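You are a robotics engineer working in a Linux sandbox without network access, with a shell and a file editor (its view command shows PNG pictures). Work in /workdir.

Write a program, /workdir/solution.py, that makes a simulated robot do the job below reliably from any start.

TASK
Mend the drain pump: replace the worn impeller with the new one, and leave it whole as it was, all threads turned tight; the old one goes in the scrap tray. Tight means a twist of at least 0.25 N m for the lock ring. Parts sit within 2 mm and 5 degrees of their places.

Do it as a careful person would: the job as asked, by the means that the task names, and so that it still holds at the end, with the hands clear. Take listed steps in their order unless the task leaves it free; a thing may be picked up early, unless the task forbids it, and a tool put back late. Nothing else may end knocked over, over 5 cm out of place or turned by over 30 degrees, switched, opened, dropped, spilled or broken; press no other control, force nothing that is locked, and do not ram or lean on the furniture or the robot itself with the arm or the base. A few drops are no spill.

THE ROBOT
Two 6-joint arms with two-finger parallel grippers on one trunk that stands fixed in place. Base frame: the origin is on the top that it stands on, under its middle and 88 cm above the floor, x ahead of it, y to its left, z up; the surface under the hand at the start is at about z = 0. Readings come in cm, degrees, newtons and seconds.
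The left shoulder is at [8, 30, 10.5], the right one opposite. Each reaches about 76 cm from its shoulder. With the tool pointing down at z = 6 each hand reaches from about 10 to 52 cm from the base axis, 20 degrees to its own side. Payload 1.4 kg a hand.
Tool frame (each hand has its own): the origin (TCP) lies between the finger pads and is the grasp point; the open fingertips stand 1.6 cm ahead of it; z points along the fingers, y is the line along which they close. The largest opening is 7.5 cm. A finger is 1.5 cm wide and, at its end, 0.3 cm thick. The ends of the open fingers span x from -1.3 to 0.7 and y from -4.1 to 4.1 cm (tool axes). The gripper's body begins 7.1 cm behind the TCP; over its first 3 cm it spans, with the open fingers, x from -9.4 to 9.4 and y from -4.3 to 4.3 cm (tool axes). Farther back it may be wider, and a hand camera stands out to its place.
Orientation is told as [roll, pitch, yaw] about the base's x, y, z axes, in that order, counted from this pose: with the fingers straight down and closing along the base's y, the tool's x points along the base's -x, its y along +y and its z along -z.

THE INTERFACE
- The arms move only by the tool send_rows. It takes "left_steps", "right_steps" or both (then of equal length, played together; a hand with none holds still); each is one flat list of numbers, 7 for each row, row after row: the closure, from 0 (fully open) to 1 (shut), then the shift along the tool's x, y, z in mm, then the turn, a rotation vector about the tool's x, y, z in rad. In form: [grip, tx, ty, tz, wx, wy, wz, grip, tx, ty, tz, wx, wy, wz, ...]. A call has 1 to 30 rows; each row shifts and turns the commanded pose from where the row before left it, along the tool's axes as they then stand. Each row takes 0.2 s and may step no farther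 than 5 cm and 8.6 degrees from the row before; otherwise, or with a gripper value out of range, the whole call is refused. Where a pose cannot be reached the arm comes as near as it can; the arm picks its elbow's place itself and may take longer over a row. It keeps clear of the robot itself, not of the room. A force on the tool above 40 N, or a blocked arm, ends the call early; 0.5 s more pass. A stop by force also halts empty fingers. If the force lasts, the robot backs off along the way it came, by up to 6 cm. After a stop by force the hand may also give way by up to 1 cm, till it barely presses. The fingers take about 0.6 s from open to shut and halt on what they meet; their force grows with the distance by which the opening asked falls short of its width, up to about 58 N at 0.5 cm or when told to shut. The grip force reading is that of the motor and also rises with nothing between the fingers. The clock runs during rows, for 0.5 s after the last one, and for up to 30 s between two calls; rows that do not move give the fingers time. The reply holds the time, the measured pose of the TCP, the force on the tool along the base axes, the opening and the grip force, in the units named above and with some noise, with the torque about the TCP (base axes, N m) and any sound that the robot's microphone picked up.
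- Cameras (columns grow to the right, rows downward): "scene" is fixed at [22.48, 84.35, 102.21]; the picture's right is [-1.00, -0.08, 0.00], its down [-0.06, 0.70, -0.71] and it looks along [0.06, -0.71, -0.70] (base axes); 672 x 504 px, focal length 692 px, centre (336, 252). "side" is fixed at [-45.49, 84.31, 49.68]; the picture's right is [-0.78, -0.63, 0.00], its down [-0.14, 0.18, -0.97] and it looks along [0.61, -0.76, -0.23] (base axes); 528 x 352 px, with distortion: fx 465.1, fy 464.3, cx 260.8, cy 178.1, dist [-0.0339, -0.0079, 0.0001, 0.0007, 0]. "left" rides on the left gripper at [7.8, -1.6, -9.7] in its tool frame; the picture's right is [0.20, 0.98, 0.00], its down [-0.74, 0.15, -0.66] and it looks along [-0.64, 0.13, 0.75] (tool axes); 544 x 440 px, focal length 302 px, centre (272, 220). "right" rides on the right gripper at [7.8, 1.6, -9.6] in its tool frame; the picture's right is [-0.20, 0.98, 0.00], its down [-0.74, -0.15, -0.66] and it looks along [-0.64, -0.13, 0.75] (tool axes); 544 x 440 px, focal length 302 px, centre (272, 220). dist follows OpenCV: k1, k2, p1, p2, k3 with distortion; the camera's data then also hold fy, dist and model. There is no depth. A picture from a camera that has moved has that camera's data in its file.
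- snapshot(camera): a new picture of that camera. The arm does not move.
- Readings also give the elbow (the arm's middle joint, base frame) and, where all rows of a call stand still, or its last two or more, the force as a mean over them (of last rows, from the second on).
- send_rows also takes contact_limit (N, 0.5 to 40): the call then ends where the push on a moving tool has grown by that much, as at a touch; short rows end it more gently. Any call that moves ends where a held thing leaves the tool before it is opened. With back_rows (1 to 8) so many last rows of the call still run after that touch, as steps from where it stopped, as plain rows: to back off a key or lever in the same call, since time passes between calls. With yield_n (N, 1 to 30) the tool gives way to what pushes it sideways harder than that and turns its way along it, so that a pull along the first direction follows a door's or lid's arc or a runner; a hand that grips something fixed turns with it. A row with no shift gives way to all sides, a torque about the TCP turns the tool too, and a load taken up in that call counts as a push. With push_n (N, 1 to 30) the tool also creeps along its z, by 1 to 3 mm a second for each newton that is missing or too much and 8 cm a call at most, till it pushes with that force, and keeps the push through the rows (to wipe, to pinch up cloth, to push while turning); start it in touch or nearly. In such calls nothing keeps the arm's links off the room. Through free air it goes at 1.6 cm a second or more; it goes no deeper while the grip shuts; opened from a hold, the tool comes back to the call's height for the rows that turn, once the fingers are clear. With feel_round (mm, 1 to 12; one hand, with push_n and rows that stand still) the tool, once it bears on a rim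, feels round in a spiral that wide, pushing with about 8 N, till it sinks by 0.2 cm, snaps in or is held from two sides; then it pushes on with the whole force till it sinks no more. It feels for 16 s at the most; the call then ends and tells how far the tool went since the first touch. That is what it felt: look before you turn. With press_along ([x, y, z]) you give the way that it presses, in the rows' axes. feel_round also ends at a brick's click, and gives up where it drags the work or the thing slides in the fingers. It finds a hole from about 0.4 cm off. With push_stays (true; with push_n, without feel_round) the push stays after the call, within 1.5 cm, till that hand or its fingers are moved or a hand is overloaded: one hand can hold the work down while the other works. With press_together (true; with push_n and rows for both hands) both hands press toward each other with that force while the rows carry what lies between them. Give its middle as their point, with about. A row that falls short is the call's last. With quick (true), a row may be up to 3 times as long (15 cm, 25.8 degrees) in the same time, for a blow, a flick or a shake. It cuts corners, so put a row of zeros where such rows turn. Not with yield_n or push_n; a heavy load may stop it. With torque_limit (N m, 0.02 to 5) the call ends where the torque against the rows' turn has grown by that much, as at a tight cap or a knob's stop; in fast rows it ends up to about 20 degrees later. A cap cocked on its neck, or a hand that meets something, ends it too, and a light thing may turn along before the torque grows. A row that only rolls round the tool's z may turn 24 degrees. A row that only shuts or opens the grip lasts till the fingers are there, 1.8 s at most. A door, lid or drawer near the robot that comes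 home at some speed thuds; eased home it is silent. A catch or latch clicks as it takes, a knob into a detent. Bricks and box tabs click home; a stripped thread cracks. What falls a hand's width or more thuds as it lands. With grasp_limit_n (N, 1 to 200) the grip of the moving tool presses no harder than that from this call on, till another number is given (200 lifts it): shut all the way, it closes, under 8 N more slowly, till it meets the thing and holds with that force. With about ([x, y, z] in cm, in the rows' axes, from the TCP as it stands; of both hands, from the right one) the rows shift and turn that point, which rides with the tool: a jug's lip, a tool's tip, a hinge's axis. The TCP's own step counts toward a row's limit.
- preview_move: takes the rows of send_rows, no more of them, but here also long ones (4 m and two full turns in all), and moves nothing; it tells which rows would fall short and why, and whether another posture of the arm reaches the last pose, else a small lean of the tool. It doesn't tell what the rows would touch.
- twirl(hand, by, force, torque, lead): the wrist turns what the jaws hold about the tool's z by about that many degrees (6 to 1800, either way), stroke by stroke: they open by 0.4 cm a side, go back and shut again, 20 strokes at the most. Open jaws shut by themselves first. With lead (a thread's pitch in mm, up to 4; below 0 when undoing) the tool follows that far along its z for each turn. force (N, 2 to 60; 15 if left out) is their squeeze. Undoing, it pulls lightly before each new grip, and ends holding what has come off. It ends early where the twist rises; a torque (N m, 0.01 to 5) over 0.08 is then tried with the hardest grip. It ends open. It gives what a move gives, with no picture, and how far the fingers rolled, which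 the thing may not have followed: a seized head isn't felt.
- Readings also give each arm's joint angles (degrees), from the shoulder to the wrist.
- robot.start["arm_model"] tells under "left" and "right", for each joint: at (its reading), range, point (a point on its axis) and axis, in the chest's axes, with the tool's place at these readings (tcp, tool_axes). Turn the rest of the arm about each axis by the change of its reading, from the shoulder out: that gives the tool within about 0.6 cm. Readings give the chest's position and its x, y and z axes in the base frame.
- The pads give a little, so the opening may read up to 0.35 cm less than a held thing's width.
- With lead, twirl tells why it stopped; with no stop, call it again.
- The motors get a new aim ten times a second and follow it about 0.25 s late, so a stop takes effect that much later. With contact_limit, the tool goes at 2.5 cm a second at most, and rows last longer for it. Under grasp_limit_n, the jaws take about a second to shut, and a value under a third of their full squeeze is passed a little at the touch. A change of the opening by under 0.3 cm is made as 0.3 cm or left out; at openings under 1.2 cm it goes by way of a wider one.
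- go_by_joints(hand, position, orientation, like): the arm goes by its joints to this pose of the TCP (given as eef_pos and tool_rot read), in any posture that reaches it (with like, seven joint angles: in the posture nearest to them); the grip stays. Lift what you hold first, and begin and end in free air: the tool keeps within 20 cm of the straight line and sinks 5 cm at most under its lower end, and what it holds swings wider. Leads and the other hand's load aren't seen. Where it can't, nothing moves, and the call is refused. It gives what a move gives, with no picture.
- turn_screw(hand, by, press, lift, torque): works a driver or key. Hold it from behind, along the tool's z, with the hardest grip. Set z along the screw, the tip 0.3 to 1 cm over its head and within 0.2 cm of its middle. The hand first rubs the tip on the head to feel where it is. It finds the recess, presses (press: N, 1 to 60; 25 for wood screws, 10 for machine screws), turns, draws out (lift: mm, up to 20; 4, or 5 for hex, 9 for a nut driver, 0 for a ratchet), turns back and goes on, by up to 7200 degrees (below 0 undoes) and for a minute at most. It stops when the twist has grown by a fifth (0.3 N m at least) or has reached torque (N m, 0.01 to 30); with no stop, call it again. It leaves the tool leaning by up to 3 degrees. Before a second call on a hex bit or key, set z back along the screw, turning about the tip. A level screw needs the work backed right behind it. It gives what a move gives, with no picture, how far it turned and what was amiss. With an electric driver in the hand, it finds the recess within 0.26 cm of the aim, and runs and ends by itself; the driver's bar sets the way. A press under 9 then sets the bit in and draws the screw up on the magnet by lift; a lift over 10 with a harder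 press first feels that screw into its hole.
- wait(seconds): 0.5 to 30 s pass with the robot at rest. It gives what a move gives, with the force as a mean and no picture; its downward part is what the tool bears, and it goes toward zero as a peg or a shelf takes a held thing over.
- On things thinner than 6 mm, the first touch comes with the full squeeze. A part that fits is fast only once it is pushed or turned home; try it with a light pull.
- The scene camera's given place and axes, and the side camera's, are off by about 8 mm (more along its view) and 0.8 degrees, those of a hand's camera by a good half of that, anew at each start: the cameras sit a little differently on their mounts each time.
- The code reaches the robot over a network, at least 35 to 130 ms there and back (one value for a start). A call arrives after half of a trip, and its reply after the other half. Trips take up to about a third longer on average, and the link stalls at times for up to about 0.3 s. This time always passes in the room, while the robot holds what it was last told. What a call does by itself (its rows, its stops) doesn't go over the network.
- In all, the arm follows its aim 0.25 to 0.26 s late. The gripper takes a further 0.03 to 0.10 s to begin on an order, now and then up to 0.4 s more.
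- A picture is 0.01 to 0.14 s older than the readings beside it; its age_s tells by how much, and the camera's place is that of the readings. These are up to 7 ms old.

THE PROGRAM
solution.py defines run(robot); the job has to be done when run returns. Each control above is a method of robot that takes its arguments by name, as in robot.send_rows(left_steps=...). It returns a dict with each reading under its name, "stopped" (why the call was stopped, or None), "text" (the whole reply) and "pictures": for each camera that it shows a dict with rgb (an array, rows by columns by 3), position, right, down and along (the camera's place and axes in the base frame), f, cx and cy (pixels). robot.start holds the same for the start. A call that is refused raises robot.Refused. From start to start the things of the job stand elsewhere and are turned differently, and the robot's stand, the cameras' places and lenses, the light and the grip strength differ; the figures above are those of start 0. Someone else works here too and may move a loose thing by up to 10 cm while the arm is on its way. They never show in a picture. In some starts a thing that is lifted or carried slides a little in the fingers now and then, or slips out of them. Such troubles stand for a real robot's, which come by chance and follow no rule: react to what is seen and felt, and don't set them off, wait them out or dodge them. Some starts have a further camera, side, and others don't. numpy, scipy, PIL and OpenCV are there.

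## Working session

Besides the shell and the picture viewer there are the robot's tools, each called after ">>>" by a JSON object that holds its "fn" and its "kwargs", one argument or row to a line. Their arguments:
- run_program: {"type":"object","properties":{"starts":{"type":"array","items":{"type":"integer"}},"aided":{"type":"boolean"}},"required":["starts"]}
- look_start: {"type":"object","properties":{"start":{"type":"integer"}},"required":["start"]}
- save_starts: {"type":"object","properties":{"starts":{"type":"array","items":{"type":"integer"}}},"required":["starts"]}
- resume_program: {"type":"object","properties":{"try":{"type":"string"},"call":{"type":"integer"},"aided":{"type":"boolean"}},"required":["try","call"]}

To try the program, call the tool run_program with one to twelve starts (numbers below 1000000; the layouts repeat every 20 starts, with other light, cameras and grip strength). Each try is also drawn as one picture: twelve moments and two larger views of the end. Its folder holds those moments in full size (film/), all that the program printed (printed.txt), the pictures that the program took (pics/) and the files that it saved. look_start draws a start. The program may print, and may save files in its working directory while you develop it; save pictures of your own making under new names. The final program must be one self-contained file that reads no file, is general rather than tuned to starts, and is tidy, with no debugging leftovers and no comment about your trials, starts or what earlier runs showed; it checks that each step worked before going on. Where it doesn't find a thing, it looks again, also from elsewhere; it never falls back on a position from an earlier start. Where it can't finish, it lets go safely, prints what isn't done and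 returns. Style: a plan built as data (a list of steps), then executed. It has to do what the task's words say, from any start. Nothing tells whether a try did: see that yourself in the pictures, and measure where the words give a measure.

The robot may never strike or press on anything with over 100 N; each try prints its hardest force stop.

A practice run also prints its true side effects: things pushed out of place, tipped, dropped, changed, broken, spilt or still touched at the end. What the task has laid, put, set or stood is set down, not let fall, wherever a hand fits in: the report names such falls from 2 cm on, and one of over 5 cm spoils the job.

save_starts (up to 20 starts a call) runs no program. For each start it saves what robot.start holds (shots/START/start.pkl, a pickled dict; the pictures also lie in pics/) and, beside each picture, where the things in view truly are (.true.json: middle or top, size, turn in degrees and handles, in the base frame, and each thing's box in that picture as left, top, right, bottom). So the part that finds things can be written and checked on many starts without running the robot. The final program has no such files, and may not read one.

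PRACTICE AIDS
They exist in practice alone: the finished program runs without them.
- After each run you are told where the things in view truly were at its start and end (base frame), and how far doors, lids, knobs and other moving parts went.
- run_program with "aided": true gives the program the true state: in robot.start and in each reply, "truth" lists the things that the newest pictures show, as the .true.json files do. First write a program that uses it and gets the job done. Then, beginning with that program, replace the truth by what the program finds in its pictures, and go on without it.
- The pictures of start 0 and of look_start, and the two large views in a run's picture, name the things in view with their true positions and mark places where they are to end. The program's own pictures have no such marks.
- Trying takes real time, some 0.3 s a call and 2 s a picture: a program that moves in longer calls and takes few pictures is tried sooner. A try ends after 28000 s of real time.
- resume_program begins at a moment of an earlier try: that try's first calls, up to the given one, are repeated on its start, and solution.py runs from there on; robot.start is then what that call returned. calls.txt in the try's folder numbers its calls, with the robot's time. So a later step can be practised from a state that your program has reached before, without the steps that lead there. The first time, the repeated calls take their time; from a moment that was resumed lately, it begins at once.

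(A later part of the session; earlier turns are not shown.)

```bash
cd /workdir && sed -n 860,1140p core.py; cat dev.py; cat x3.py; cat past.py
```

```text
        def locate():
            self.sight_pump(arm)
            return place

        self.close_on(arm, part, hold, locate)
        arm.bring(self.over_pump(arm, part.entry + 1.5), pace=0.6)
        self.sight_load(arm, arm.look())

    def pick_up(self, part):
        """Takes a part from where it stands with a hand that has room there, and returns that arm."""
        if part not in self.places:
            self.find(part)
        arm, place, hold = self.best_grasp(part)

        def locate():
            seen = self.sight_loose(arm, part, arm.look(), [self.places.pop(part)])
            if seen is None:
                raise Trouble(f"the {part.name} is not where it was")
            self.places[part] = seen
            return seen @ turn(z=bearing(inv(seen) @ place))

        arm.opening = max(part.opening, 4.0)
        self.travel(arm, lifted(place @ hold, 5.0))
        self.close_on(arm, part, hold, locate)
        arm.bring(lifted(arm.load, 1.0), pace=0.5, rest=0)
        return arm

    def take(self, part):
        """Gets a part into a hand, from wherever it is, and returns that arm."""
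        if part in self.stack:
            self.lift_off(self.right, part)
        for arm in (self.right, self.left):
            if arm.held is part:
                return arm
        return self.pick_up(part)

    def carry_over(self, arm, place):
        """Carries the held part to above a place, looks what is there now and tells whether the tray is."""
        self.travel(arm, lifted(place, 4.5) @ inv(arm.grasp))
        view, spots = arm.look(), [standing((*place[:2, 3] + step, BOARD_TOP)) for step in grid(*[(-5, 0, 5)] * 2)]
        self.sight_load(arm, view)
        for part in self.places:
            seen = self.sight_loose(arm, part, view, spots)
            self.places[part] = self.places[part] if seen is None else seen
        return self.sight_tray(arm, view, spots)

    def set_down(self, arm, place):
        """Feels the held part down onto a place below it and sees that it stands."""
        part = arm.held
        arm.bring(lifted(place, 3.0), lifted(place, 0.4), pace=0.8)
        for _ in range(5):
            height = arm.load[2, 3]
            arm.bring(lifted(place, height - place[2, 3] - 0.5), pace=0.25, touching=True)
            if height - arm.load[2, 3] < 0.15:
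                break
        if abs(arm.load[2, 3] - place[2, 3]) > 0.9:
            raise Trouble(f"the {part.name} does not come down to its place")
        place = pose(place[:3, :3], arm.load[:3, 3])
        self.let_go(arm, 3.5)
        seen = self.sight_loose(arm, part, arm.look(), [place])
        if seen is None:
            raise Trouble(f"the {part.name} does not stand where it was put")
        self.places[part] = seen

    def park(self, arm):
        """Sets the held part down on a free place."""
        part = arm.held
        place = self.parking_spot(arm, part)
        self.carry_over(arm, place)
        if min(self.part_room(arm, part, place[:3, 3]), self.hand_room(arm, part, place, self.hold(arm, part))) <= 0:
            raise Trouble(f"something stands where the {part.name} was to go")
        self.set_down(arm, place)

    def press_home(self, arm):
        """Pushes the held impeller down its shaft, harder and harder, till it snaps on."""
        arm.grip(0.0, squeeze=200)
        angles = arm.angles
        for force in (7, 12, 16, 20, 24, 28, 32):
            arm.bear_down(angles, force)
            snapped = "snap" in arm.text
            if snapped:
                break
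        arm.bear_down(angles, 2)
        return snapped

    def lower_onto_pump(self, arm):
        """Centres the held part over the pump by sight, lowers it to its seat and lets go."""
        part = arm.held
        seat = part.seat + THREAD * (part is RING)
        self.travel(arm, self.over_pump(arm, part.entry + 2.0) @ inv(arm.grasp))
        self.sight_load(arm, self.sight_pump(arm))
        for above in (1.3, 0.8, 0.5, 0.4, 0.35, 0.3, 0.25):
            arm.bring(self.over_pump(arm, part.entry + above), rest=3)
            self.sight_load(arm, self.sight_pump(arm))
            if above < 0.8 and norm(arm.load[:2, 3] - self.pump[:2, 3]) < 0.08:
                break
        arm.bring(self.over_pump(arm, seat - 0.15), pace=0.25, rest=3, touching=True)
        snapped = "snap" in arm.text
        self.sight_pump(arm)
        if arm.load[2, 3] > seat + 0.5 or part is NEW and not (snapped or self.press_home(arm)):
            arm.bring(self.over_pump(arm, part.entry + 1.5), pace=0.6)
            raise Trouble(f"the {part.name} does not go home")
        self.let_go(arm, part.entry + 2.0 - seat)
        self.stack[part] = seat
        seen = self.sight_seated(arm, part, self.sight_pump(arm))
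        if seen is None or abs(seen[2, 3] - seat) > 0.3 or slant(seen) > 4:
            raise Trouble(f"the {part.name} does not sit right")

    # ---- the lock ring

    def ring_pose(self, heading):
        return self.pump @ shift(z=self.stack[RING]) @ turn(z=heading) @ holding(RING, 0.0)

    def swing(self, end, **options):
        """Turns the right hand round the pump's axis."""
        start = bearing(inv(self.pump) @ self.right.tool @ DOWN)
        headings = np.linspace(start, end, math.ceil(abs(end - start) / 5) + 1)[1:]
        return self.right.go(*map(self.ring_pose, headings), spin=6.0, **options)

    def round_ring(self):
        """Brings the open fingers down round the ring."""
        arm = self.right
        arm.opening = FULL_GAP
        self.travel(arm, self.over_pump(arm, RING.entry + 2.0) @ self.hold(arm, RING))
        for above, tilt in ((2.5, 8.0), (0.0, 0.0)):
            self.sight_pump(arm)
            arm.go(self.over_pump(arm, self.stack[RING] + above) @ holding(RING, tilt), pace=1.2)
        self.sight_pump(arm)

    def ring_height(self):
        seen = self.sight_seated(self.right, RING, self.sight_pump(self.right))
        if seen is None:
            raise Trouble("the lock ring is not on the pump")
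        return seen[2, 3]

    def grip_ring(self, heading, squeeze=45):
        arm = self.right
        arm.go(self.ring_pose(heading))
        arm.relax()
        arm.grip(0.0, squeeze)
        if abs(arm.gap - RING.width) > 0.4:
            arm.grip(FULL_GAP)
            raise Trouble("the fingers missed the lock ring")

    def open_round_ring(self):
        self.right.relax()
        self.right.grip(FULL_GAP)

    def wind_tight(self):
        """Turns the seated ring on in small steps and tells whether the twist has got well above what is asked."""
        arm, start = self.right, 115.0
        self.swing(start)
        self.sight_pump(arm)
        self.grip_ring(start, squeeze=200)
        for heading in np.arange(start - 4, start - 55, -2.5):
            arm.go(self.ring_pose(heading), rest=4, touching=True)
            if arm.torque[2] > FIRM_TWIST:
                break
        twist = arm.torque[2]
        self.open_round_ring()
        return twist > FIRM_TWIST

    # ---- the steps

    def undo_ring(self):
        start, end = STROKE
        self.round_ring()
        for _ in range(12):
            self.swing(start)
            height = self.ring_height()
            self.tight_height = self.tight_height or height
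            if height - self.tight_height > THREAD - 0.17 and self.stack[RING] == RING.seat + THREAD:
                return
            self.grip_ring(start)
            self.swing(end, touching=True)
            self.open_round_ring()
            self.stack[RING] = min(self.stack[RING] + STROKE_RISE, RING.seat + THREAD)
        raise Trouble("the lock ring does not come loose")

    def tighten_ring(self):
        end, start = STROKE
        self.round_ring()
        for _ in range(12):
            self.swing(start)
            self.ring_height()
            self.grip_ring(start)
            seated = self.swing(end, touching=True, torque_limit=0.25)
            self.open_round_ring()
            self.stack[RING] = max(self.stack[RING] - STROKE_RISE, RING.seat)
            if seated and self.wind_tight():
                if abs(self.ring_height() - self.tight_height) > 0.15:
                    raise Trouble("the lock ring binds before it is down")
                return
        raise Trouble("the lock ring does not get tight")

    def set_aside(self, part):
        if part not in self.stack and self.right.held is not part:
            return self.find(part)
        self.park(self.take(part))

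    def scrap(self, part):
        def floor():
            position = carry(self.tray, [0, 0, TRAY_FLOOR])
            return standing(position, arm.heading(position))

        if self.scrap_share() > 0.015 and part not in self.stack and self.right.held is not part:
            return
        arm = self.take(part)
        if not self.carry_over(arm, floor()):
            raise Trouble("the scrap tray is not where it was")
        self.set_down(arm, floor())

    def put_on(self, part):
        arm = self.take(part)
        if not arm.reaches(self.over_pump(arm, part.entry + 2.0) @ inv(arm.grasp), margin=0.0):
            self.park(arm)
            arm = self.take(part)
        self.lower_onto_pump(arm)

    def clear_hands(self):
        for arm in (self.right, self.left):
            if not arm.resting:
                self.withdraw(arm)

    def attempt(self, step, *arguments):
        """Does a step, taking it up again a few times if it runs into trouble."""
        for left in reversed(range(TRIES)):
            try:
                return step(self, *arguments)
            except Trouble as trouble:
                print(f"  {trouble}")
                if not left:
                    raise

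    def give_up(self, troubles):
        """Sets down what is held and takes the hands away, as far as that can be done."""
        for arm in (self.right, self.left) * TRIES:
            with suppress(*troubles):
                if arm.held:
                    self.park(arm)
                elif arm.opening == 0.0:
                    arm.relax()
                    arm.grip(FULL_GAP)
        if self.pump is not None:
            with suppress(*troubles):
                self.clear_hands()


PLAN = [
    ("find the pump", Job.find_pump),
    ("find the scrap tray", Job.find_tray),
    ("measure the left hand against the pump", Job.aim_left_hand),
    ("find the new impeller", Job.find, NEW),
    ("undo the lock ring", Job.undo_ring),
    ("set the lock ring aside", Job.set_aside, RING),
    ("set the inlet cover aside", Job.set_aside, COVER),
    ("set the coin trap aside", Job.set_aside, TRAP),
    ("put the worn impeller in the scrap tray", Job.scrap, WORN),
    ("fit the new impeller", Job.put_on, NEW),
    ("fit the coin trap", Job.put_on, TRAP),
    ("fit the inlet cover", Job.put_on, COVER),
    ("put the lock ring on", Job.put_on, RING),
    ("turn the lock ring tight", Job.tighten_ring),
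    ("see that the worn impeller lies in the scrap tray", Job.scrap, WORN),
    ("clear the hands", Job.clear_hands),
]


def run(robot):
    job, troubles = Job(robot), (Trouble, robot.Refused)
    for number, (name, step, *arguments) in enumerate(PLAN):
        print(name)
        try:
            job.attempt(step, *arguments)
        except troubles:
            job.give_up(troubles)
            print("Not done: " + "; ".join(entry[0] for entry in PLAN[number:]))
            return
    print("The pump is mended.")
import sys,json,pickle,time,os,traceback,importlib.util,numpy as np,cv2
sys.path.insert(0,'/workdir')
import core as c
np.set_printoptions(precision=2,suppress=True,linewidth=250)
CFG=json.load(open('/workdir/devcfg.json'))
OUT=open('log.txt','w')
def log(*a): print(*a,file=OUT,flush=True)
SHORT={'lock ring':'R','inlet cover':'C','coin trap':'T','worn impeller':'W','new impeller':'N','drain pump':'P','scrap tray':'S'}
STD=('time_s','left_','right_','chest','right joints','left joints')
class Proxy:
    def __init__(s,r): s.r=r;s.start=r.start;s.Refused=r.Refused;s.n=CFG.get('call',0);s.prev={};s.job=None;s.snaps=[]
    def __getattr__(s,name):
        def f(**kw):
            r=getattr(s.r,name)(**kw);s.n+=1
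            T={SHORT[t['name']]:(tuple(t['centre']),t['yaw'],t['tilt']) for t in r.get('truth',[]) if t['name'] in SHORT}
            ch=' '.join(f"{k}{list(v[0])}y{v[1]:.0f}t{v[2]}" for k,v in T.items() if s.prev.get(k)!=v);s.prev.update(T)
            if name=='preview_move':
                log(f"#{s.n} preview {r['text'][:200]}");return r
            if name=='snapshot':
                log(f"#{s.n} snap {kw['camera']} {ch}");return r
            h='left' if 'left_steps' in kw else 'right';st=kw.get(h+'_steps',[0])
            ex=[l for l in r['text'].split('\n') if l and not l.startswith(STD)] if r['stopped'] or 'reach' in r['text'] or 'sound' in r['text'] or 'hear' in r['text'] else ''
            if ex: ex=' | '.join(ex).replace('the commanded pose is now the measured one','RESET').replace('(right hand)','').replace('(left hand)','')
            fr=[f.name for f in traceback.extract_stack() if f.filename.endswith('core.py')]
            log(f"#{s.n} t{r['time_s']:.0f} {h[0]} {'/'.join(fr[-5:-2]) if fr[-2:]!=['grip','send'] else 'grip'} n{len(st)//7} p{r[h+'_eef_pos']} F{r[h+'_ft_force']} T{r[h+'_torque']} g{r[h+'_finger_gap']}/{r[h+'_gripper_force']} {ch} {ex or ''}")
            return r
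        return f
NF=[0]
ofit=c.View.fit
def fit(self,pieces,guess,spread,pivot=0.0,behind=(),before=(),reach=10,**kw):
    f=ofit(self,pieces,guess,spread,pivot,behind,before,reach,**kw)
    self.__dict__.setdefault('fits',[]).append((pieces,guess,spread,pivot,behind,before,reach,f));return f
c.View.fit=fit
VIEWS=[]
olook=c.Arm.look
def look(self,*a,**k):
    v=olook(self,*a,**k);VIEWS.append((self.robot.n,v,self.mount.copy(),self.tool,self.gap,self.side,dict(self.robot.prev)));flush(2);return v
c.Arm.look=look
def flush(keep=0):
    os.makedirs('fits',exist_ok=True)
    while len(VIEWS)>keep:
        n,v,mount,tool,gap,side,truth=VIEWS.pop(0)
        pickle.dump(dict(n=n,fits=v.__dict__.get('fits',[]),mount=mount,tool=tool,gap=gap,side=side,truth=truth,rgb=(v.rgb*255+.5).astype(np.uint8),focal=v.focal,centre=v.centre,camera=v.camera),open(f'fits/{n:03d}.pkl','wb'))
def P(T): return 'None' if T is None else f"{T[:3,3]} ax{np.degrees(T[:2,2]).round(1)}"
def wrap(name,fn):
    if not hasattr(c.Job,name): return
    o=getattr(c.Job,name)
    def w(self,*a,**k):
        r=o(self,*a,**k)
        try: log('      ',name,fn(self,r,*a))
        except Exception as e: log('      ',name,'logerr',e)
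        return r
    setattr(c.Job,name,w)
def lastfit(v,n=1):
    f=max((x[-1] for x in v.fits[-n:]),key=lambda f:f.support*f.share);return f"sup{f.support:.0f} sh{f.share:.2f}"
rel=lambda j,T: None if T is None else c.shift(-j.pump[0,3],-j.pump[1,3])@T
wrap('sight_pump',lambda j,r,arm,*a: f"{lastfit(r)} off{arm.offset} bias{arm.bias[3:]} tcp{rel(j,arm.tool)[:3,3]}")
wrap('sight_load',lambda j,r,arm,*a: f"sup{r.support:.0f} sh{r.share:.2f} grasp{arm.grasp[:3,3]} pitch{np.degrees(np.arcsin(arm.grasp[0,2])):.1f} at{P(rel(j,arm.load))}")
wrap('sight_seated',lambda j,r,*a: P(rel(j,r)))
wrap('sight_loose',lambda j,r,arm,part,v,*a: f"{part.name} {P(r)} {lastfit(v,3)}")
wrap('sight_tray',lambda j,r,arm,v,*a: f'{r} {P(j.tray)} {lastfit(v,3)}')
wrap('scrap_share',lambda j,r: f'{r:.3f}')
wrap('best_grasp',lambda j,r,*a: f'{r[0].side} swing{c.bearing(r[1])-r[0].heading(r[1][:3,3]):.0f} tilt{180-c.slant(r[2]):.0f}')
PARTS={p.name:p for p in(c.WORN,c.NEW,c.TRAP,c.COVER,c.RING)}
class Pk(pickle.Pickler):
    def persistent_id(s,o): return o.name if isinstance(o,c.Part) else 'robot' if isinstance(o,Proxy) else None
def run(robot):
    px=Proxy(robot);first=0;c.print=lambda *a:(print(px.n,*a),log('!!',*a))
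    if CFG.get('ckpt'):
        class Un(pickle.Unpickler):
            def persistent_load(s,k): return px if k=='robot' else PARTS[k]
        first,job=Un(open('/workdir/runs/'+CFG['ckpt'],'rb')).load()
    else: job=c.Job(px)
    t0=time.time();plan=c.PLAN
    try:
        if CFG.get('script'):
            exec(open('/workdir/'+CFG['script']).read(),dict(globals(),job=job,px=px));plan=[]
        for k,(name,step,*args) in list(enumerate(plan))[first:CFG.get('stop',99)]:
            Pk(open(f'ck{k:02d}_{px.n}.pkl','wb')).dump((k,job));log('==',k,name,f'{time.time()-t0:.0f}s',job.right.friction.state.T.ravel())
            (job.attempt(getattr(c.Job,step.__name__),*args) if hasattr(job,'attempt') else step(job,*args))
        print('done',px.n,f'{time.time()-t0:.0f}s')
    except Exception as e:
        log(traceback.format_exc());print('FAILED',px.n,repr(e))
    flush()
import math
arm=job.right
job.round_ring();job.swing(90);job.ring_height();job.grip_ring(90)
base=arm.tool.copy()
def at(d):
    ax=c.shift(*base[:3,3]);return ax@c.turn(z=d)@np.linalg.inv(ax)@base
def step(d):
    q=arm.angles_for(at(d),arm.angles)
    arm.send([arm.row_to(arm.links.chain(q)[0])]+[np.zeros(6)]*3)
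    lag=arm.links.solve(arm.command,arm.angles)-arm.angles
    log('   d',d,'lag',lag[5].round(1))
d=0
for k in range(20):
    d+=2;step(d)
for k in range(40):
    d-=2;step(d)
    if arm.torque[2]>1.0: break
import re,glob,sys,numpy as np
for f in sorted(sum([glob.glob(f'runs/{r}*/log.txt') for r in sys.argv[1:]],[])):
    step=0;seq=[];T=[]
    for l in open(f):
        if l.startswith('=='): step=int(l.split()[1])
        m=re.search(r'R\[([^]]*)\]y(-?\d+)t(\d+)',l)
        if m and step>=12:
            z=float(m.group(1).split(',')[2]);seq.append((step,z,int(m.group(2)),int(m.group(3))))
        if step==13 and 'wind_tight/go' in l: T.append(float(re.search(r' T\[[^]]*, (\S+)\]',l).group(1)))
    a=[s for s in seq if s[0]==12 and 11.4<s[1]<11.9]
    if not a or seq[-1][0]<13: continue
    print(f[5:-8],[(s[1],s[2]) for s in a],'final',seq[-1][2],'past',(a[0][2]-seq[-1][2]+180)%360-180,(a[-1][2]-seq[-1][2]+180)%360-180,T[-6:])
```

```bash
cd /workdir && ls runs | tr '\n' ' '; echo; ls runs/030_start20; python3 past.py 026 027 028 029 030; cat runs/030_start20/printed.txt | tail -20
```

```text
002_start2 003_start2 004_start2 005_start2 006_start2 007_start2 008_start2 009_start2 010_start0 010_start1 010_start11 010_start12 010_start14 010_start16 010_start3 010_start5 010_start6 010_start7 010_start8 010_start9 011_start0 011_start3 012_start3 013_start3 013_start9 014_start3 014_start9 015_start3 016_start3 017_start3 018_start3 019_start3 020_start3 020_start8 021_start3 022_start3 023_start3 024_start3 025_start3 026_start0 026_start1 026_start14 026_start5 026_start8 026_start9 027_start1 028_start1 029_start20 029_start22 029_start24 029_start25 029_start26 029_start27 029_start28 029_start30 029_start31 029_start32 029_start34 029_start37 030_start20 030_start21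 030_start23 030_start31 030_start33 030_start35 030_start36 030_start38 030_start39 030_start46 030_start48 
calls.txt
ck00_0.pkl
ck01_2.pkl
ck02_4.pkl
ck03_7.pkl
ck04_9.pkl
ck05_74.pkl
ck06_99.pkl
ck07_120.pkl
ck08_142.pkl
ck09_166.pkl
ck10_198.pkl
ck11_228.pkl
ck12_259.pkl
ck13_288.pkl
ck14_369.pkl
ck15_371.pkl
film
film.png
fits
log.txt
pics
printed.txt
solution.py
026_start1 [(11.6, -42)] final -84 past 42 42 []
026_start9 [(11.7, -43), (11.6, -43)] final -82 past 39 39 []
029_start22 [(11.6, -55)] final -65 past 10 10 [0.84, 0.75, 0.56, 0.57, 0.8, 0.98]
029_start24 [(11.8, -37), (11.6, -43)] final -58 past 21 15 [0.39, 0.57, 0.8, 0.84, 0.99]
029_start25 [(11.7, -38), (11.6, -38)] final -49 past 11 11 [0.11, 0.09, 0.11, 0.66, 0.78, 1.0]
029_start26 [(11.8, -44), (11.6, -33)] final -46 past 2 13 [0.52, 0.66, 0.87]
029_start27 [(11.6, -54)] final -64 past 10 10 [0.73, 0.9]
029_start28 [(11.6, -51)] final -61 past 10 10 [0.7, 0.83, 0.95]
029_start30 [(11.8, -44), (11.6, -55)] final -69 past 25 14 [0.61, 0.72, 0.72, 0.63, 0.78, 1.03]
029_start32 [(11.8, -56), (11.6, -57)] final -96 past 40 39 [0.5, 0.56, 0.63, 0.75, 0.81, 0.87]
029_start34 [(11.6, -48)] final -58 past 10 10 [0.53, 0.63, 0.78, 0.91]
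029_start37 [(11.6, -52)] final -62 past 10 10 [0.53, 0.72, 0.74, 0.91]
030_start20 [(11.6, -47)] final -86 past 39 39 [0.5, 0.51, 0.63, 0.72, 0.79, 0.88]
030_start21 [(11.6, -45)] final -55 past 10 10 [0.58, 0.68, 0.83, 1.03]
030_start23 [(11.6, -48)] final -57 past 9 9 [0.11, 0.09, 0.47, 0.53, 0.65, 0.86]
030_start31 [(11.6, -45)] final -55 past 10 10 [0.81, 0.89]
030_start33 [(11.8, -54), (11.6, -27)] final -41 past -13 14 [0.57, 0.45, 0.69, 0.82, 0.95]
030_start35 [(11.6, -55)] final -66 past 11 11 [0.83, 0.78, 0.82, 0.61, 0.81, 1.06]
030_start39 [(11.6, 5)] final -5 past 10 10 [0.76, 0.86]
030_start46 [(11.6, -39)] final -50 past 11 11 [0.74, 0.85, 1.0]
030_start48 [(11.8, -47), (11.8, -47), (11.6, -29)] final -72 past 25 43 [0.49, 0.62, 0.69, 0.76, 0.82, 0.92]
done 372 913s
```

```bash
cd /workdir && for r in 027_start1 028_start1; do echo "=== $r"; grep -v -E 'File|\^|snap (left|right)$|sight_pump' runs/$r/log.txt | cut -c1-220 | tail -130 | grep -v '^    d' | sed -e 's/ r .* n[0-9]* p/ p/' | head -90; done
```

```text
=== 027_start1
[{'name': 'coin trap', 'centre': [32.0, -10.0, 11.6], 'size': [4.7, 4.7, 2.7], 'yaw': -90.0, 'tilt': 0, 'foot_top_z': [10.3, 12.9]}, {'name': 'inlet cover', 'centre': [32.0, -10.1, 13.0], 'size': [4.7, 4.7, 3.6], 'yaw': 
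#355 t576 p[31.63, -9.18, 12.19] F[1.4, 0.4, 1.3] T[0.04, 0.25, 0.03] g5.79/41.9 T[32.0, -10.0, 11.6]y-90t0 C[32.0, -10.1, 13.0]y-89t0 N[32.0, -10.0, 10.3]y-128t0 R[32.0, -10.0, 11.0]y-61t0 P[32.0, -10.0, 5.9]y-90t
   d -2 lag [-0.15  0.18 -0.2   0.12  0.02  1.75]
#356 t577 p[31.65, -9.21, 12.19] F[2.3, 0.5, 0.9] T[0.04, 0.27, 0.19] g5.79/41.5  
   d -4 lag [-0.31  0.28 -0.33  0.17 -0.01  3.3 ]
#357 t579 p[31.63, -9.26, 12.18] F[0.7, 0.0, 0.6] T[0.0, 0.3, 0.33] g5.79/41.4 C[32.0, -10.1, 13.0]y-90t0 R[32.0, -10.0, 11.0]y-62t0 
   d -6 lag [-0.45  0.44 -0.57  0.23  0.03  4.47]
#358 t580 p[31.62, -9.27, 12.18] F[-0.3, -0.4, -1.3] T[0.02, 0.3, 0.36] g5.79/41.1 C[32.0, -10.1, 13.0]y-91t0 R[32.0, -10.0, 11.0]y-64t0 
   d -8 lag [-0.45  0.57 -0.73  0.38  0.02  4.47]
#359 t582 p[31.62, -9.27, 12.18] F[-0.3, -0.9, -0.4] T[0.01, 0.27, 0.41] g5.79/41.4 T[32.0, -10.0, 11.6]y-91t0 C[31.9, -10.1, 13.0]y-92t0 R[32.0, -10.0, 11.0]y-66t0 
   d -10 lag [-0.49  0.56 -0.72  0.38  0.05  4.88]
#360 t583 p[31.63, -9.27, 12.19] F[0.4, -0.7, 0.0] T[0.02, 0.3, 0.49] g5.79/41.8 C[31.9, -10.1, 13.0]y-93t0 R[32.0, -10.0, 11.0]y-67t0 
   d -12 lag [-0.52  0.59 -0.72  0.42  0.04  5.16]
#361 t584 p[31.63, -9.28, 12.19] F[-0.9, -0.7, 0.3] T[0.09, 0.29, 0.47] g5.79/42.3 T[32.0, -10.0, 11.6]y-92t0 C[31.9, -10.1, 13.0]y-94t0 R[32.0, -10.0, 11.0]y-69t0 
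   d -14 lag [-0.59  0.72 -0.87  0.58  0.03  5.31]
#362 t586 p[31.63, -9.28, 12.19] F[0.0, -0.8, 0.2] T[0.04, 0.26, 0.54] g5.79/41.8 C[31.9, -10.1, 13.0]y-95t0 R[32.0, -10.0, 11.0]y-71t0 
   d -16 lag [-0.6   0.71 -0.86  0.58  0.1   5.61]
#363 t587 p[31.61, -9.31, 12.18] F[-1.6, -1.5, 0.9] T[0.03, 0.17, 0.59] g5.79/41.6 T[32.0, -10.0, 11.6]y-93t0 C[31.9, -10.1, 13.0]y-97t0 R[32.0, -10.0, 11.0]y-72t0 
   d -18 lag [-0.68  0.72 -0.89  0.56 -0.04  5.83]
#364 t589 p[31.63, -9.33, 12.18] F[-0.8, -1.7, -0.1] T[0.1, 0.21, 0.67] g5.79/41.8 T[32.0, -10.0, 11.6]y-94t0 C[31.9, -10.0, 13.0]y-98t0 R[32.0, -10.0, 11.0]y-74t0 
   d -20 lag [-0.7   0.71 -0.88  0.58 -0.05  6.32]
#365 t590 p[31.64, -9.34, 12.18] F[-1.3, -2.0, 0.8] T[0.04, 0.16, 0.72] g5.79/42.1 C[31.9, -10.0, 13.0]y-99t0 R[32.0, -10.0, 11.0]y-75t0 
   d -22 lag [-0.79  0.71 -0.94  0.68 -0.07  6.65]
#366 t592 p[31.64, -9.34, 12.18] F[-0.8, -1.1, 0.5] T[0.04, 0.11, 0.8] g5.79/41.9 T[32.0, -10.0, 11.6]y-95t0 C[31.9, -10.0, 13.0]y-101t0 R[32.0, -10.0, 11.0]y-77t0 
   d -24 lag [-0.84  0.73 -0.96  0.67 -0.08  7.  ]
#367 t593 p[31.66, -9.33, 12.18] F[-1.1, -0.6, -0.4] T[-0.05, 0.03, 0.83] g5.79/42.3 T[32.0, -10.0, 11.6]y-96t0 C[31.9, -10.0, 13.0]y-102t0 R[32.0, -10.0, 11.0]y-78t0 
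   d -26 lag [-0.88  0.66 -0.87  0.67 -0.05  7.47]
#368 t595 p[31.63, -9.35, 12.18] F[-3.2, -1.5, -1.4] T[0.06, -0.04, 0.9] g5.79/41.6 C[31.9, -10.0, 13.0]y-103t0 N[32.0, -10.0, 10.3]y-129t0 R[32.0, -10.0, 11.0]y-80t0 
   d -28 lag [-0.99  0.64 -0.83  0.6  -0.07  7.81]
#369 t596 p[31.67, -9.33, 12.19] F[-1.0, -0.1, -0.3] T[-0.1, -0.03, 0.98] g5.79/41.3 T[32.0, -10.0, 11.6]y-97t0 C[31.9, -10.0, 13.0]y-105t0 R[32.0, -10.0, 11.0]y-81t0 
   d -30 lag [-0.98  0.54 -0.67  0.58  0.01  8.14]
#370 t598 p[31.65, -9.35, 12.19] F[-1.4, -2.6, -0.3] T[0.18, 0.04, 1.07] g5.79/41.3 T[32.0, -10.0, 11.6]y-98t0 C[31.9, -10.0, 13.0]y-106t0 R[32.0, -10.0, 11.0]y-83t0 
   d -32 lag [-1.08  0.5  -0.61  0.52 -0.11  8.54]
#371 t599 p[31.65, -9.34, 12.19] F[-1.3, -2.0, -0.6] T[0.14, -0.01, 0.66] g5.79/41.3 C[31.9, -10.0, 13.0]y-107t0 R[32.0, -10.0, 11.0]y-84t0 
   d -30 lag [-0.78  0.56 -0.71  0.57 -0.14  6.04]
#372 t600 p[31.64, -9.33, 12.19] F[-2.1, -1.8, 0.2] T[-0.01, -0.11, 0.4] g5.79/40.9  
   d -28 lag [-0.5   0.52 -0.67  0.48 -0.04  4.12]
#373 t602 p[31.63, -9.33, 12.19] F[-3.7, -2.3, -0.3] T[0.08, -0.1, 0.12] g5.79/41.6  
   d -26 lag [-0.27  0.56 -0.75  0.5  -0.02  2.39]
#374 t603 p[31.62, -9.28, 12.19] F[-2.4, -1.1, 0.0] T[-0.12, -0.11, -0.07] g5.79/41.7 C[31.9, -10.0, 13.0]y-108t0 
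   d -24 lag [-0.09  0.62 -0.83  0.61  0.06  0.77]
#375 t605 p[31.56, -9.21, 12.2] F[-3.1, -1.6, 1.0] T[-0.09, -0.18, -0.21] g5.79/41.6 C[31.9, -10.0, 13.0]y-107t0 
   d -22 lag [-0.03  0.59 -0.77  0.53 -0.01 -0.78]
#376 t606 p[31.55, -9.21, 12.2] F[-4.8, 0.1, 0.0] T[-0.32, -0.35, -0.37] g5.79/41.4 R[32.0, -10.0, 11.0]y-83t0 
   d -20 lag [ 0.17  0.59 -0.78  0.53  0.03 -2.19]
#377 t608 p[31.52, -9.18, 12.2] F[-3.8, 0.2, 0.2] T[-0.26, -0.39, -0.58] g5.78/41.2 C[31.9, -10.0, 13.0]y-106t0 
   d -18 lag [ 0.27  0.56 -0.75  0.5   0.09 -3.29]
#378 t609 p[31.52, -9.15, 12.19] F[-2.8, -0.7, -0.1] T[-0.06, -0.15, -0.65] g5.78/41.2 T[32.0, -10.0, 11.6]y-97t0 C[31.9, -10.1, 13.0]y-105t0 R[32.0, -10.0, 11.0]y-82t0 
   d -16 lag [ 0.33  0.55 -0.76  0.58 -0.03 -4.14]
#379 t610 p[31.52, -9.14, 12.19] F[-2.8, 0.6, 0.7] T[-0.13, -0.2, -0.82] g5.78/41.3 C[31.9, -10.1, 13.0]y-104t0 R[32.0, -10.0, 11.0]y-81t0 
   d -14 lag [ 0.43  0.47 -0.66  0.51  0.08 -4.55]
#380 t612 p[31.51, -9.16, 12.19] F[-2.5, 0.6, 0.2] T[-0.1, -0.27, -0.77] g5.78/41.5 T[32.0, -10.0, 11.6]y-96t0 C[31.9, -10.1, 13.0]y-103t0 R[32.0, -10.0, 11.0]y-79t0 
   d -12 lag [ 0.46  0.43 -0.61  0.45  0.13 -4.53]
#381 t613 p[31.51, -9.16, 12.19] F[-2.1, 1.4, 0.6] T[-0.14, -0.26, -0.74] g5.78/41.6 T[32.0, -10.0, 11.6]y-95t0 C[31.9, -10.1, 13.0]y-101t0 R[32.0, -10.0, 11.0]y-77t0 
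   d -10 lag [ 0.45  0.4  -0.57  0.43  0.2  -4.15]
#382 t615 p[31.51, -9.16, 12.19] F[-2.3, 0.6, -0.3] T[-0.06, -0.22, -0.64] g5.78/41.9 C[31.9, -10.1, 13.0]y-100t0 N[32.0, -10.0, 10.3]y-128t0 R[32.0, -10.0, 11.0]y-74t0 
   d -8 lag [ 0.45  0.32 -0.39  0.27  0.21 -3.8 ]
#383 t616 p[31.52, -9.17, 12.19] F[-1.3, -0.3, 0.5] T[-0.05, -0.21, -0.56] g5.78/40.9 T[32.0, -10.0, 11.6]y-94t0 C[31.9, -10.1, 13.0]y-98t0 R[32.0, -10.0, 11.0]y-72t0 
   d -6 lag [ 0.42  0.25 -0.3   0.18  0.3  -3.04]
#384 t618 p[31.52, -9.16, 12.19] F[-1.6, 0.8, 0.7] T[-0.05, -0.3, -0.42] g5.79/41.7 T[32.0, -10.0, 11.6]y-93t0 C[31.9, -10.1, 13.0]y-97t0 R[32.0, -10.0, 11.0]y-69t0 
   d -4 lag [ 0.3   0.1  -0.12  0.    0.26 -2.38]
#385 t619 p[31.54, -9.13, 12.21] F[0.0, 2.1, 1.3] T[-0.13, -0.38, -0.39] g5.79/41.5 C[31.9, -10.1, 13.0]y-96t0 R[32.0, -10.0, 11.0]y-67t0 
   d -2 lag [ 0.36  0.04  0.02 -0.01  0.31 -2.42]
#386 t621 p[31.55, -9.13, 12.22] F[0.7, 2.1, 2.2] T[-0.11, -0.34, -0.37] g5.79/41.8 T[32.0, -10.0, 11.6]y-92t0 C[31.9, -10.1, 13.0]y-95t0 R[32.0, -10.0, 11.0]y-65t0 
   d 0 lag [ 0.34 -0.08  0.21 -0.13  0.37 -2.06]
#387 t622 p[31.55, -9.13, 12.21] F[-0.7, 1.1, 1.6] T[-0.08, -0.42, -0.33] g5.79/42.0 C[31.9, -10.1, 13.0]y-94t0 R[32.0, -10.0, 11.0]y-62t0 
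   d 2 lag [ 0.24 -0.27  0.42 -0.35  0.27 -1.76]
#388 t623 p[31.55, -9.13, 12.21] F[-0.8, 1.3, 2.1] T[-0.03, -0.49, -0.32] g5.79/41.7 T[32.0, -10.0, 11.6]y-91t0 C[31.9, -10.1, 13.0]y-93t0 R[32.0, -10.0, 11.0]y-60t0 
   d 4 lag [ 0.28 -0.42  0.61 -0.51  0.26 -1.73]
#389 t625 p[31.55, -9.13, 12.21] F[-1.2, 1.3, 1.1] T[-0.04, -0.49, -0.27] g5.79/41.0 C[32.0, -10.1, 13.0]y-92t0 R[32.0, -10.0, 11.0]y-58t0 
   d 6 lag [ 0.27 -0.54  0.76 -0.65  0.26 -1.65]
#390 t626 p[31.56, -9.12, 12.21] F[-0.3, 3.3, 3.3] T[-0.09, -0.43, -0.28] g5.79/41.6 C[32.0, -10.1, 13.0]y-91t0 R[32.0, -10.0, 11.0]y-56t0 
   d 8 lag [ 0.19 -0.64  0.88 -0.75  0.16 -1.43]
=== 028_start1
#14 t25 l withdraw/travel/go n9 p[28.0, 20.84, 19.38] F[0.3, -0.3, -2.2] T[-0.01, -0.07, -0.05] g7.5/0.1 T[32.0, -10.0, 11.6]y-90t0 C[32.0, -10.0, 13.0]y-90t0 N[34.3, 9.6, 2.7]y-76t0 R[32.0, -10.0, 11.0]y-90t0 S[39.0, -3
#15 t28 p[31.69, -8.91, 19.1] F[-2.9, -2.6, -2.2] T[0.03, -0.04, -0.07] g7.5/0.0  
#16 snap right 
#17 t30 p[31.78, -9.11, 14.98] F[0.1, 1.2, 1.6] T[-0.01, -0.01, -0.04] g7.5/0.1  
#18 snap right 
#19 t32 p[31.82, -9.17, 12.23] F[-2.7, -2.3, -2.4] T[0.06, 0.0, -0.04] g7.5/0.0  
#20 snap right 
#21 t35 p[31.53, -9.2, 11.82] F[1.9, 1.1, 1.2] T[-0.02, 0.07, -0.03] g7.5/0.1  
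#22 snap right 
       sight_seated [0.   0.02 9.97] ax[0.2 0.3]
#23 t37 p[31.54, -8.97, 11.93] F[-1.3, -2.3, -2.3] T[0.05, -0.01, -0.05] g7.5/0.1  
#24 t38 p[31.58, -8.98, 11.93] F[-1.3, -1.0, -0.8] T[0.02, 0.0, -0.01] g7.5/0.1  
#25 t39 p[31.57, -8.96, 11.93] F[-1.5, -0.9, 0.0] T[0.05, -0.11, 0.03] g5.81/40.5  
#26 t41 p[31.58, -8.94, 11.94] F[-0.4, 0.2, 0.3] T[0.05, -0.23, -0.11] g5.81/40.5  
   d 2 lag -1.6
#27 t42 p[31.53, -8.89, 11.96] F[-2.2, 0.6, 0.5] T[0.1, -0.69, -0.3] g5.81/40.9  
   d 4 lag -3.2
#28 t44 p[31.54, -8.88, 11.98] F[-0.6, 2.0, 2.1] T[0.17, -0.63, -0.25] g5.81/40.6 C[32.0, -10.0, 13.0]y-89t0 R[32.0, -10.0, 11.0]y-88t0 
   d 6 lag -3.2
#29 t45 p[31.54, -8.89, 11.97] F[-2.0, 1.0, 2.5] T[0.21, -0.64, -0.22] g5.81/40.6 R[32.0, -10.0, 11.0]y-85t0 
   d 8 lag -2.8
#30 t46 p[31.54, -8.88, 11.98] F[-0.5, 1.8, 1.7] T[0.2, -0.66, -0.13] g5.81/41.0 T[32.0, -10.0, 11.6]y-89t0 R[32.0, -10.0, 11.0]y-83t0 
   d 10 lag -2.7
#31 t48 p[31.55, -8.88, 11.99] F[0.4, 2.1, 3.6] T[-0.01, -0.32, -0.15] g5.79/40.9 R[32.0, -10.0, 11.0]y-80t0 
   d 12 lag -1.9
#32 t49 p[31.55, -8.89, 11.99] F[0.3, 1.8, 3.4] T[0.0, -0.22, -0.07] g5.79/40.9 R[32.0, -10.0, 11.0]y-78t0 
   d 14 lag -1.7
#33 t51 p[31.61, -8.98, 12.0] F[-1.3, 1.6, 1.5] T[0.0, -0.54, -0.09] g5.79/40.7 R[32.0, -10.0, 11.0]y-76t0 
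   d 16 lag -1.9
#34 t52 p[31.58, -8.94, 12.02] F[0.9, 1.3, 2.0] T[0.09, -0.47, -0.14] g5.79/40.1 R[32.0, -10.0, 11.0]y-74t0 
   d 18 lag -1.6
#35 t54 p[31.57, -8.92, 12.01] F[1.1, 2.8, 3.2] T[0.07, -0.44, -0.11] g5.79/40.7 R[32.0, -10.0, 11.0]y-72t0 
   d 20 lag -1.8
#36 t55 p[31.57, -8.94, 12.01] F[0.2, 1.2, 2.1] T[0.16, -0.54, -0.1] g5.79/40.7 R[32.0, -10.0, 11.0]y-70t0 
   d 22 lag -1.9
#37 t56 p[31.56, -8.91, 12.03] F[-0.4, 2.7, 2.5] T[0.12, -0.47, -0.08] g5.79/40.6 R[32.0, -10.0, 11.0]y-68t0 
   d 24 lag -1.6
#38 t58 p[31.55, -8.9, 12.04] F[0.9, 1.7, 2.2] T[0.14, -0.43, -0.12] g5.79/40.9 R[32.0, -10.0, 11.0]y-66t0 
   d 26 lag -1.8
#39 t59 p[31.53, -8.88, 12.04] F[-1.2, 0.9, 0.9] T[0.42, -0.72, -0.1] g5.79/41.0 R[32.0, -10.0, 11.0]y-65t0 
   d 28 lag -2.7
#40 t61 p[31.55, -8.9, 12.06] F[1.2, 1.8, 2.9] T[0.09, -0.17, -0.09] g5.81/40.3 R[32.0, -10.0, 11.0]y-62t0 
   d 30 lag -1.5
#41 t62 p[31.53, -8.89, 12.06] F[0.7, 1.7, 0.9] T[0.35, -0.6, -0.09] g5.81/40.1 R[32.0, -10.0, 11.0]y-60t0 
   d 32 lag -2.0
#42 t64 p[31.55, -8.91, 12.07] F[0.8, 2.8, 2.5] T[0.05, -0.19, -0.11] g5.81/40.4 R[32.0, -10.0, 11.0]y-57t0 
   d 34 lag -1.3
#43 t65 p[31.52, -8.87, 12.07] F[-1.4, 0.1, 1.7] T[0.49, -0.63, -0.08] g5.81/41.2  
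   d 36 lag -2.7
#44 t66 p[31.52, -8.88, 12.08] F[0.6, 1.8, 2.0] T[0.26, -0.34, -0.08] g5.81/40.6 R[32.0, -10.0, 11.0]y-54t0 
   d 38 lag -2.0
#45 t68 p[31.56, -8.92, 12.09] F[0.4, 1.1, 1.7] T[0.47, -0.73, -0.12] g5.81/40.6 R[32.0, -10.0, 11.0]y-52t0 
   d 40 lag -2.0
#46 t69 p[31.58, -8.94, 12.07] F[-0.7, 0.4, 2.6] T[0.39, -0.53, 0.02] g5.81/40.4  
   d 38 lag -0.2
#47 t71 p[31.55, -8.95, 12.06] F[-0.9, -1.1, 0.4] T[0.07, -0.06, 0.1] g5.81/40.7  
   d 36 lag 1.4
#48 t72 p[31.54, -8.96, 12.04] F[1.2, -0.2, -0.8] T[-0.35, 0.59, 0.1] g5.79/40.1 R[32.0, -10.0, 11.0]y-54t0 
   d 34 lag 2.1
#49 t74 p[31.58, -9.0, 11.99] F[-0.6, -2.1, 0.3] T[-0.06, 0.31, 0.1] g5.79/39.9 R[32.0, -10.0, 11.0]y-56t0 
   d 32 lag 1.8
#50 t75 p[31.59, -9.0, 11.98] F[-0.3, -0.9, 1.2] T[-0.21, 0.45, 0.12] g5.79/39.8 R[32.0, -10.0, 11.0]y-57t0 
   d 30 lag 2.2
#51 t76 p[31.57, -8.99, 11.98] F[1.2, -0.9, 0.5] T[-0.5, 0.74, 0.08] g5.79/39.7 R[32.0, -10.0, 11.0]y-59t0 
   d 28 lag 2.6
#52 t78 p[31.57, -9.01, 11.96] F[0.0, -1.2, -0.3] T[-0.18, 0.34, 0.09] g5.79/40.3 R[32.0, -10.0, 11.0]y-62t0 
   d 26 lag 1.8
#53 t79 p[31.56, -8.99, 11.95] F[-0.1, -2.6, -0.7] T[0.01, 0.24, 0.1] g5.79/39.7 R[32.0, -10.0, 11.0]y-64t0 
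   d 24 lag 1.5
#54 t81 p[31.6, -9.01, 11.94] F[0.3, -0.7, -0.9] T[-0.28, 0.56, 0.1] g5.79/39.9 R[32.0, -10.0, 11.0]y-66t0 
   d 22 lag 2.1
#55 t82 p[31.59, -9.05, 11.94] F[-0.8, -1.9, -0.1] T[-0.16, 0.43, 0.1] g5.79/40.1 R[32.0, -10.0, 11.0]y-68t0 
   d 20 lag 1.9
#56 t84 p[31.61, -9.04, 11.93] F[-1.1, -1.7, 0.6] T[-0.11, 0.26, 0.1] g5.79/40.5 R[32.0, -10.0, 11.0]y-70t0 
   d 18 lag 1.6
#57 t85 p[31.57, -9.04, 11.92] F[0.4, -1.6, 0.3] T[-0.18, 0.48, 0.1] g5.79/40.1 R[32.0, -10.0, 11.0]y-72t0 
   d 16 lag 1.9
#58 t87 p[31.58, -9.03, 11.91] F[-1.0, -3.5, -0.2] T[0.04, 0.42, 0.08] g5.79/39.7 R[32.0, -10.0, 11.0]y-74t0 
   d 14 lag 1.8
#59 t88 p[31.57, -9.03, 11.9] F[-0.2, -2.6, -0.3] T[0.02, 0.47, 0.12] g5.79/40.0 R[32.0, -10.0, 11.0]y-76t0 
   d 12 lag 1.8
#60 t89 p[31.59, -9.04, 11.91] F[1.0, -1.2, 0.8] T[-0.33, 0.7, 0.13] g5.79/40.0 R[32.0, -10.0, 11.0]y-77t0 
   d 10 lag 2.2
#61 t91 p[31.59, -9.05, 11.9] F[-0.1, -1.5, 0.1] T[-0.22, 0.57, 0.13] g5.79/40.5 R[32.0, -10.0, 11.0]y-80t0 
   d 8 lag 2.0
#62 t92 p[31.58, -9.05, 11.9] F[0.9, -1.5, -0.1] T[-0.24, 0.69, 0.16] g5.79/39.8 R[32.0, -10.0, 11.0]y-81t0 
   d 6 lag 2.3
#63 t94 p[31.59, -9.05, 11.89] F[0.0, -0.5, 0.0] T[-0.12, 0.38, 0.17] g5.79/40.3 T[32.0, -10.0, 11.6]y-90t0 R[32.0, -10.0, 11.0]y-83t0 
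   d 4 lag 2.3
#64 t95 p[31.58, -9.05, 11.89] F[1.0, -1.3, 0.0] T[-0.22, 0.71, 0.18] g5.79/40.1 R[32.0, -10.0, 11.0]y-85t0 
```

```bash
cd /workdir && grep -v -E 'File|\^|snap (left|right)$|sight_pump' runs/028_start1/log.txt | grep -v '^   d' | sed -e 's/ r .* n[0-9]* p/ p/' | awk -F'[#]' '/^#/{split($2,a," "); if (a[1]>=63) print}' | cut -c1-200; echo; grep -v -E 'File|\^|snap (left|right)$|sight_pump' runs/030_start23/log.txt | sed -n '/== 13/,/== 14/p' | tail -32 | cut -c1-230
```

```text
#63 t94 p[31.59, -9.05, 11.89] F[0.0, -0.5, 0.0] T[-0.12, 0.38, 0.17] g5.79/40.3 T[32.0, -10.0, 11.6]y-90t0 R[32.0, -10.0, 11.0]y-83t0 
#64 t95 p[31.58, -9.05, 11.89] F[1.0, -1.3, 0.0] T[-0.22, 0.71, 0.18] g5.79/40.1 R[32.0, -10.0, 11.0]y-85t0 
#65 t97 p[31.58, -9.08, 11.88] F[-3.1, -2.4, 0.5] T[0.05, -0.12, 0.22] g5.79/39.8 C[32.0, -10.0, 13.0]y-90t0 R[32.0, -10.0, 11.0]y-87t0 
#66 t98 p[31.58, -9.08, 11.87] F[-0.7, -2.5, 0.0] T[-0.14, 0.6, 0.24] g5.79/39.5 R[32.0, -10.0, 11.0]y-88t0 
#67 t100 p[31.59, -9.1, 11.87] F[0.0, -2.0, -0.7] T[-0.09, 0.48, 0.32] g5.79/40.1 R[32.0, -10.0, 11.0]y-90t0 
#68 t101 p[31.59, -9.13, 11.84] F[-2.9, -3.6, -0.4] T[0.11, -0.37, 0.46] g5.79/39.9 C[32.0, -10.0, 13.0]y-91t0 R[32.0, -10.0, 11.0]y-92t0 
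#69 t102 p[31.59, -9.14, 11.83] F[-3.9, -3.3, -0.6] T[0.09, -0.38, 0.56] g5.79/39.8 R[32.0, -10.0, 11.0]y-93t0 
#70 t104 p[31.6, -9.12, 11.81] F[-3.6, -3.6, 0.6] T[0.06, -0.22, 0.67] g5.79/40.0 T[32.0, -10.0, 11.6]y-91t0 R[32.0, -10.0, 11.0]y-94t0 
#71 t105 p[31.61, -9.11, 11.81] F[-3.3, -3.0, 0.7] T[-0.01, -0.03, 0.78] g5.79/40.1 C[32.0, -10.0, 13.0]y-92t0 R[32.0, -10.0, 11.0]y-95t0 
#72 t107 p[31.62, -9.12, 11.8] F[-3.9, -3.7, 0.0] T[-0.02, -0.2, 0.9] g5.79/40.5 R[32.0, -10.0, 11.0]y-96t0 
#73 t108 p[31.62, -9.12, 11.8] F[-2.2, -4.0, 0.1] T[-0.02, -0.03, 1.0] g5.79/39.8 R[32.0, -10.0, 11.0]y-97t0 
#74 t110 p[31.64, -9.13, 11.81] F[0.1, -1.8, -0.4] T[-0.14, 0.32, 1.11] g5.79/39.8 T[32.0, -10.0, 11.6]y-92t0 C[32.0, -10.0, 13.0]y-93t0 R[32.0, -10.0, 11.0]y-98t0 

#374 t575 r tighten_ring/swing/go n24 p[32.23, -6.04, 11.93] F[1.7, 1.9, 1.4] T[-0.03, 0.02, -0.05] g7.46/0.0  
#375 snap right 
       sight_seated [-0.07 -0.02 10.07] ax[-0.1  0. ]
#376 t576 r tighten_ring/grip_ring/go n3 p[32.18, -6.06, 11.89] F[-2.3, -2.6, -1.3] T[0.07, -0.01, 0.03] g7.46/0.1  
#377 t577 r tighten_ring/grip_ring/relax n1 p[32.34, -6.15, 11.9] F[-1.3, 0.4, -0.6] T[0.02, -0.09, -0.05] g7.46/0.0  
#378 t579 r grip n3 p[32.32, -6.16, 11.91] F[-0.4, -0.7, 0.8] T[0.19, -0.08, -0.01] g5.79/44.3  
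#379 t586 r tighten_ring/swing/go n25 p[31.82, -5.74, 12.21] F[-0.1, -0.9, 0.4] T[0.4, 0.14, 0.05] g5.79/44.3 R[32.0, -5.0, 11.1]y56t0 
#380 t587 r tighten_ring/open_round_ring/relax n1 p[31.73, -5.69, 12.22] F[-3.8, -2.8, -0.3] T[0.12, 0.03, -0.06] g5.79/44.8 R[32.0, -5.0, 11.1]y55t0 
#381 t588 r grip n3 p[31.81, -5.66, 12.3] F[-4.2, -3.5, -2.4] T[0.02, -0.03, -0.04] g7.49/0.1  
#382 t594 r tighten_ring/swing/go n24 p[32.27, -5.98, 11.98] F[2.9, 2.1, 1.7] T[0.0, 0.06, -0.04] g7.49/0.0  
#383 snap right 
       sight_seated [-0.07 -0.01  9.98] ax[-0.3  0.1]
#384 t595 r tighten_ring/grip_ring/go n3 p[32.25, -5.97, 11.98] F[2.6, 2.2, 1.4] T[-0.04, 0.02, 0.03] g7.49/0.0  
#385 t596 r tighten_ring/grip_ring/relax n1 p[32.39, -6.1, 11.93] F[0.1, 0.0, -1.0] T[-0.03, 0.04, -0.04] g7.49/0.1  
#386 t598 r grip n3 p[32.36, -6.18, 11.94] F[0.3, 1.1, -0.2] T[0.01, -0.09, -0.04] g5.82/40.6  
#387 t606 r tighten_ring/swing/go n25 p[31.7, -5.75, 12.24] F[-0.3, -1.0, 0.1] T[0.31, 0.16, -0.05] g5.82/40.5 T[32.0, -4.9, 11.6]y-60t0 R[32.0, -5.0, 11.0]y-52t0 stopped in row 25 : the torque grew by the amount asked; RESET
#388 t607 r tighten_ring/open_round_ring/relax n1 p[31.69, -5.78, 12.25] F[-1.3, -2.1, -2.6] T[0.29, 0.13, -0.02] g5.82/40.2  
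#389 t608 r grip n3 p[31.78, -5.82, 12.29] F[-0.2, -0.3, -0.9] T[0.0, 0.01, 0.0] g7.49/0.1  
#390 t612 r wind_tight/swing/go n18 p[32.08, -5.81, 11.79] F[3.5, 2.8, 1.7] T[0.02, 0.03, -0.06] g7.49/0.1  
#391 snap right 
#392 t614 r wind_tight/grip_ring/go n3 p[31.97, -5.83, 12.28] F[1.5, 1.7, 0.3] T[0.03, -0.01, 0.04] g7.49/0.0  
#393 t615 r wind_tight/grip_ring/relax n1 p[32.1, -5.88, 12.25] F[1.0, 0.1, 0.3] T[0.0, 0.01, -0.01] g7.49/0.0  
#394 t616 r grip n3 p[31.94, -5.91, 12.24] F[0.6, 1.2, 2.0] T[-0.02, 0.01, -0.03] g5.73/55.6  
#395 t618 r tighten_ring/wind_tight/go n5 p[31.88, -5.9, 12.24] F[-6.1, -5.9, -0.3] T[0.52, -0.75, 0.47] g5.73/55.8 T[32.0, -4.9, 11.6]y-61t0 C[32.1, -4.9, 13.0]y29t0 R[32.0, -5.0, 11.0]y-53t0 
#396 t619 r tighten_ring/wind_tight/go n5 p[31.93, -5.84, 12.21] F[-2.4, -5.3, 0.2] T[0.12, 0.33, 0.53] g5.73/55.9 R[32.0, -5.0, 11.0]y-54t0 
#397 t621 r tighten_ring/wind_tight/go n6 p[31.92, -5.83, 12.21] F[-2.2, -4.7, -0.4] T[0.01, 0.19, 0.65] g5.73/55.9 C[32.1, -4.9, 13.0]y28t0 R[32.0, -5.0, 11.0]y-56t0 
#398 t623 r tighten_ring/wind_tight/go n6 p[31.93, -5.83, 12.21] F[-2.4, -5.4, -0.2] T[0.1, 0.03, 0.86] g5.73/55.8 R[32.0, -5.0, 11.0]y-57t0 
#399 t624 r wind_tight/open_round_ring/relax n1 p[31.92, -5.87, 12.25] F[-1.1, -1.3, -0.3] T[-0.03, -0.15, 0.06] g5.73/55.7  
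#400 t625 r grip n3 p[31.93, -5.88, 12.26] F[-0.7, 0.2, -1.0] T[-0.06, 0.01, -0.01] g7.49/0.2  
#401 snap right 
       sight_seated [-0.04  0.02  9.89] ax[ 0.  -0.2]
== 14 see that the worn impeller lies in the scrap tray 1117s [ 0.1  -0.15 -0.15  0.02 -0.13  0.14  0.3   1.21  1.02  0.97  0.51  0.57]
```

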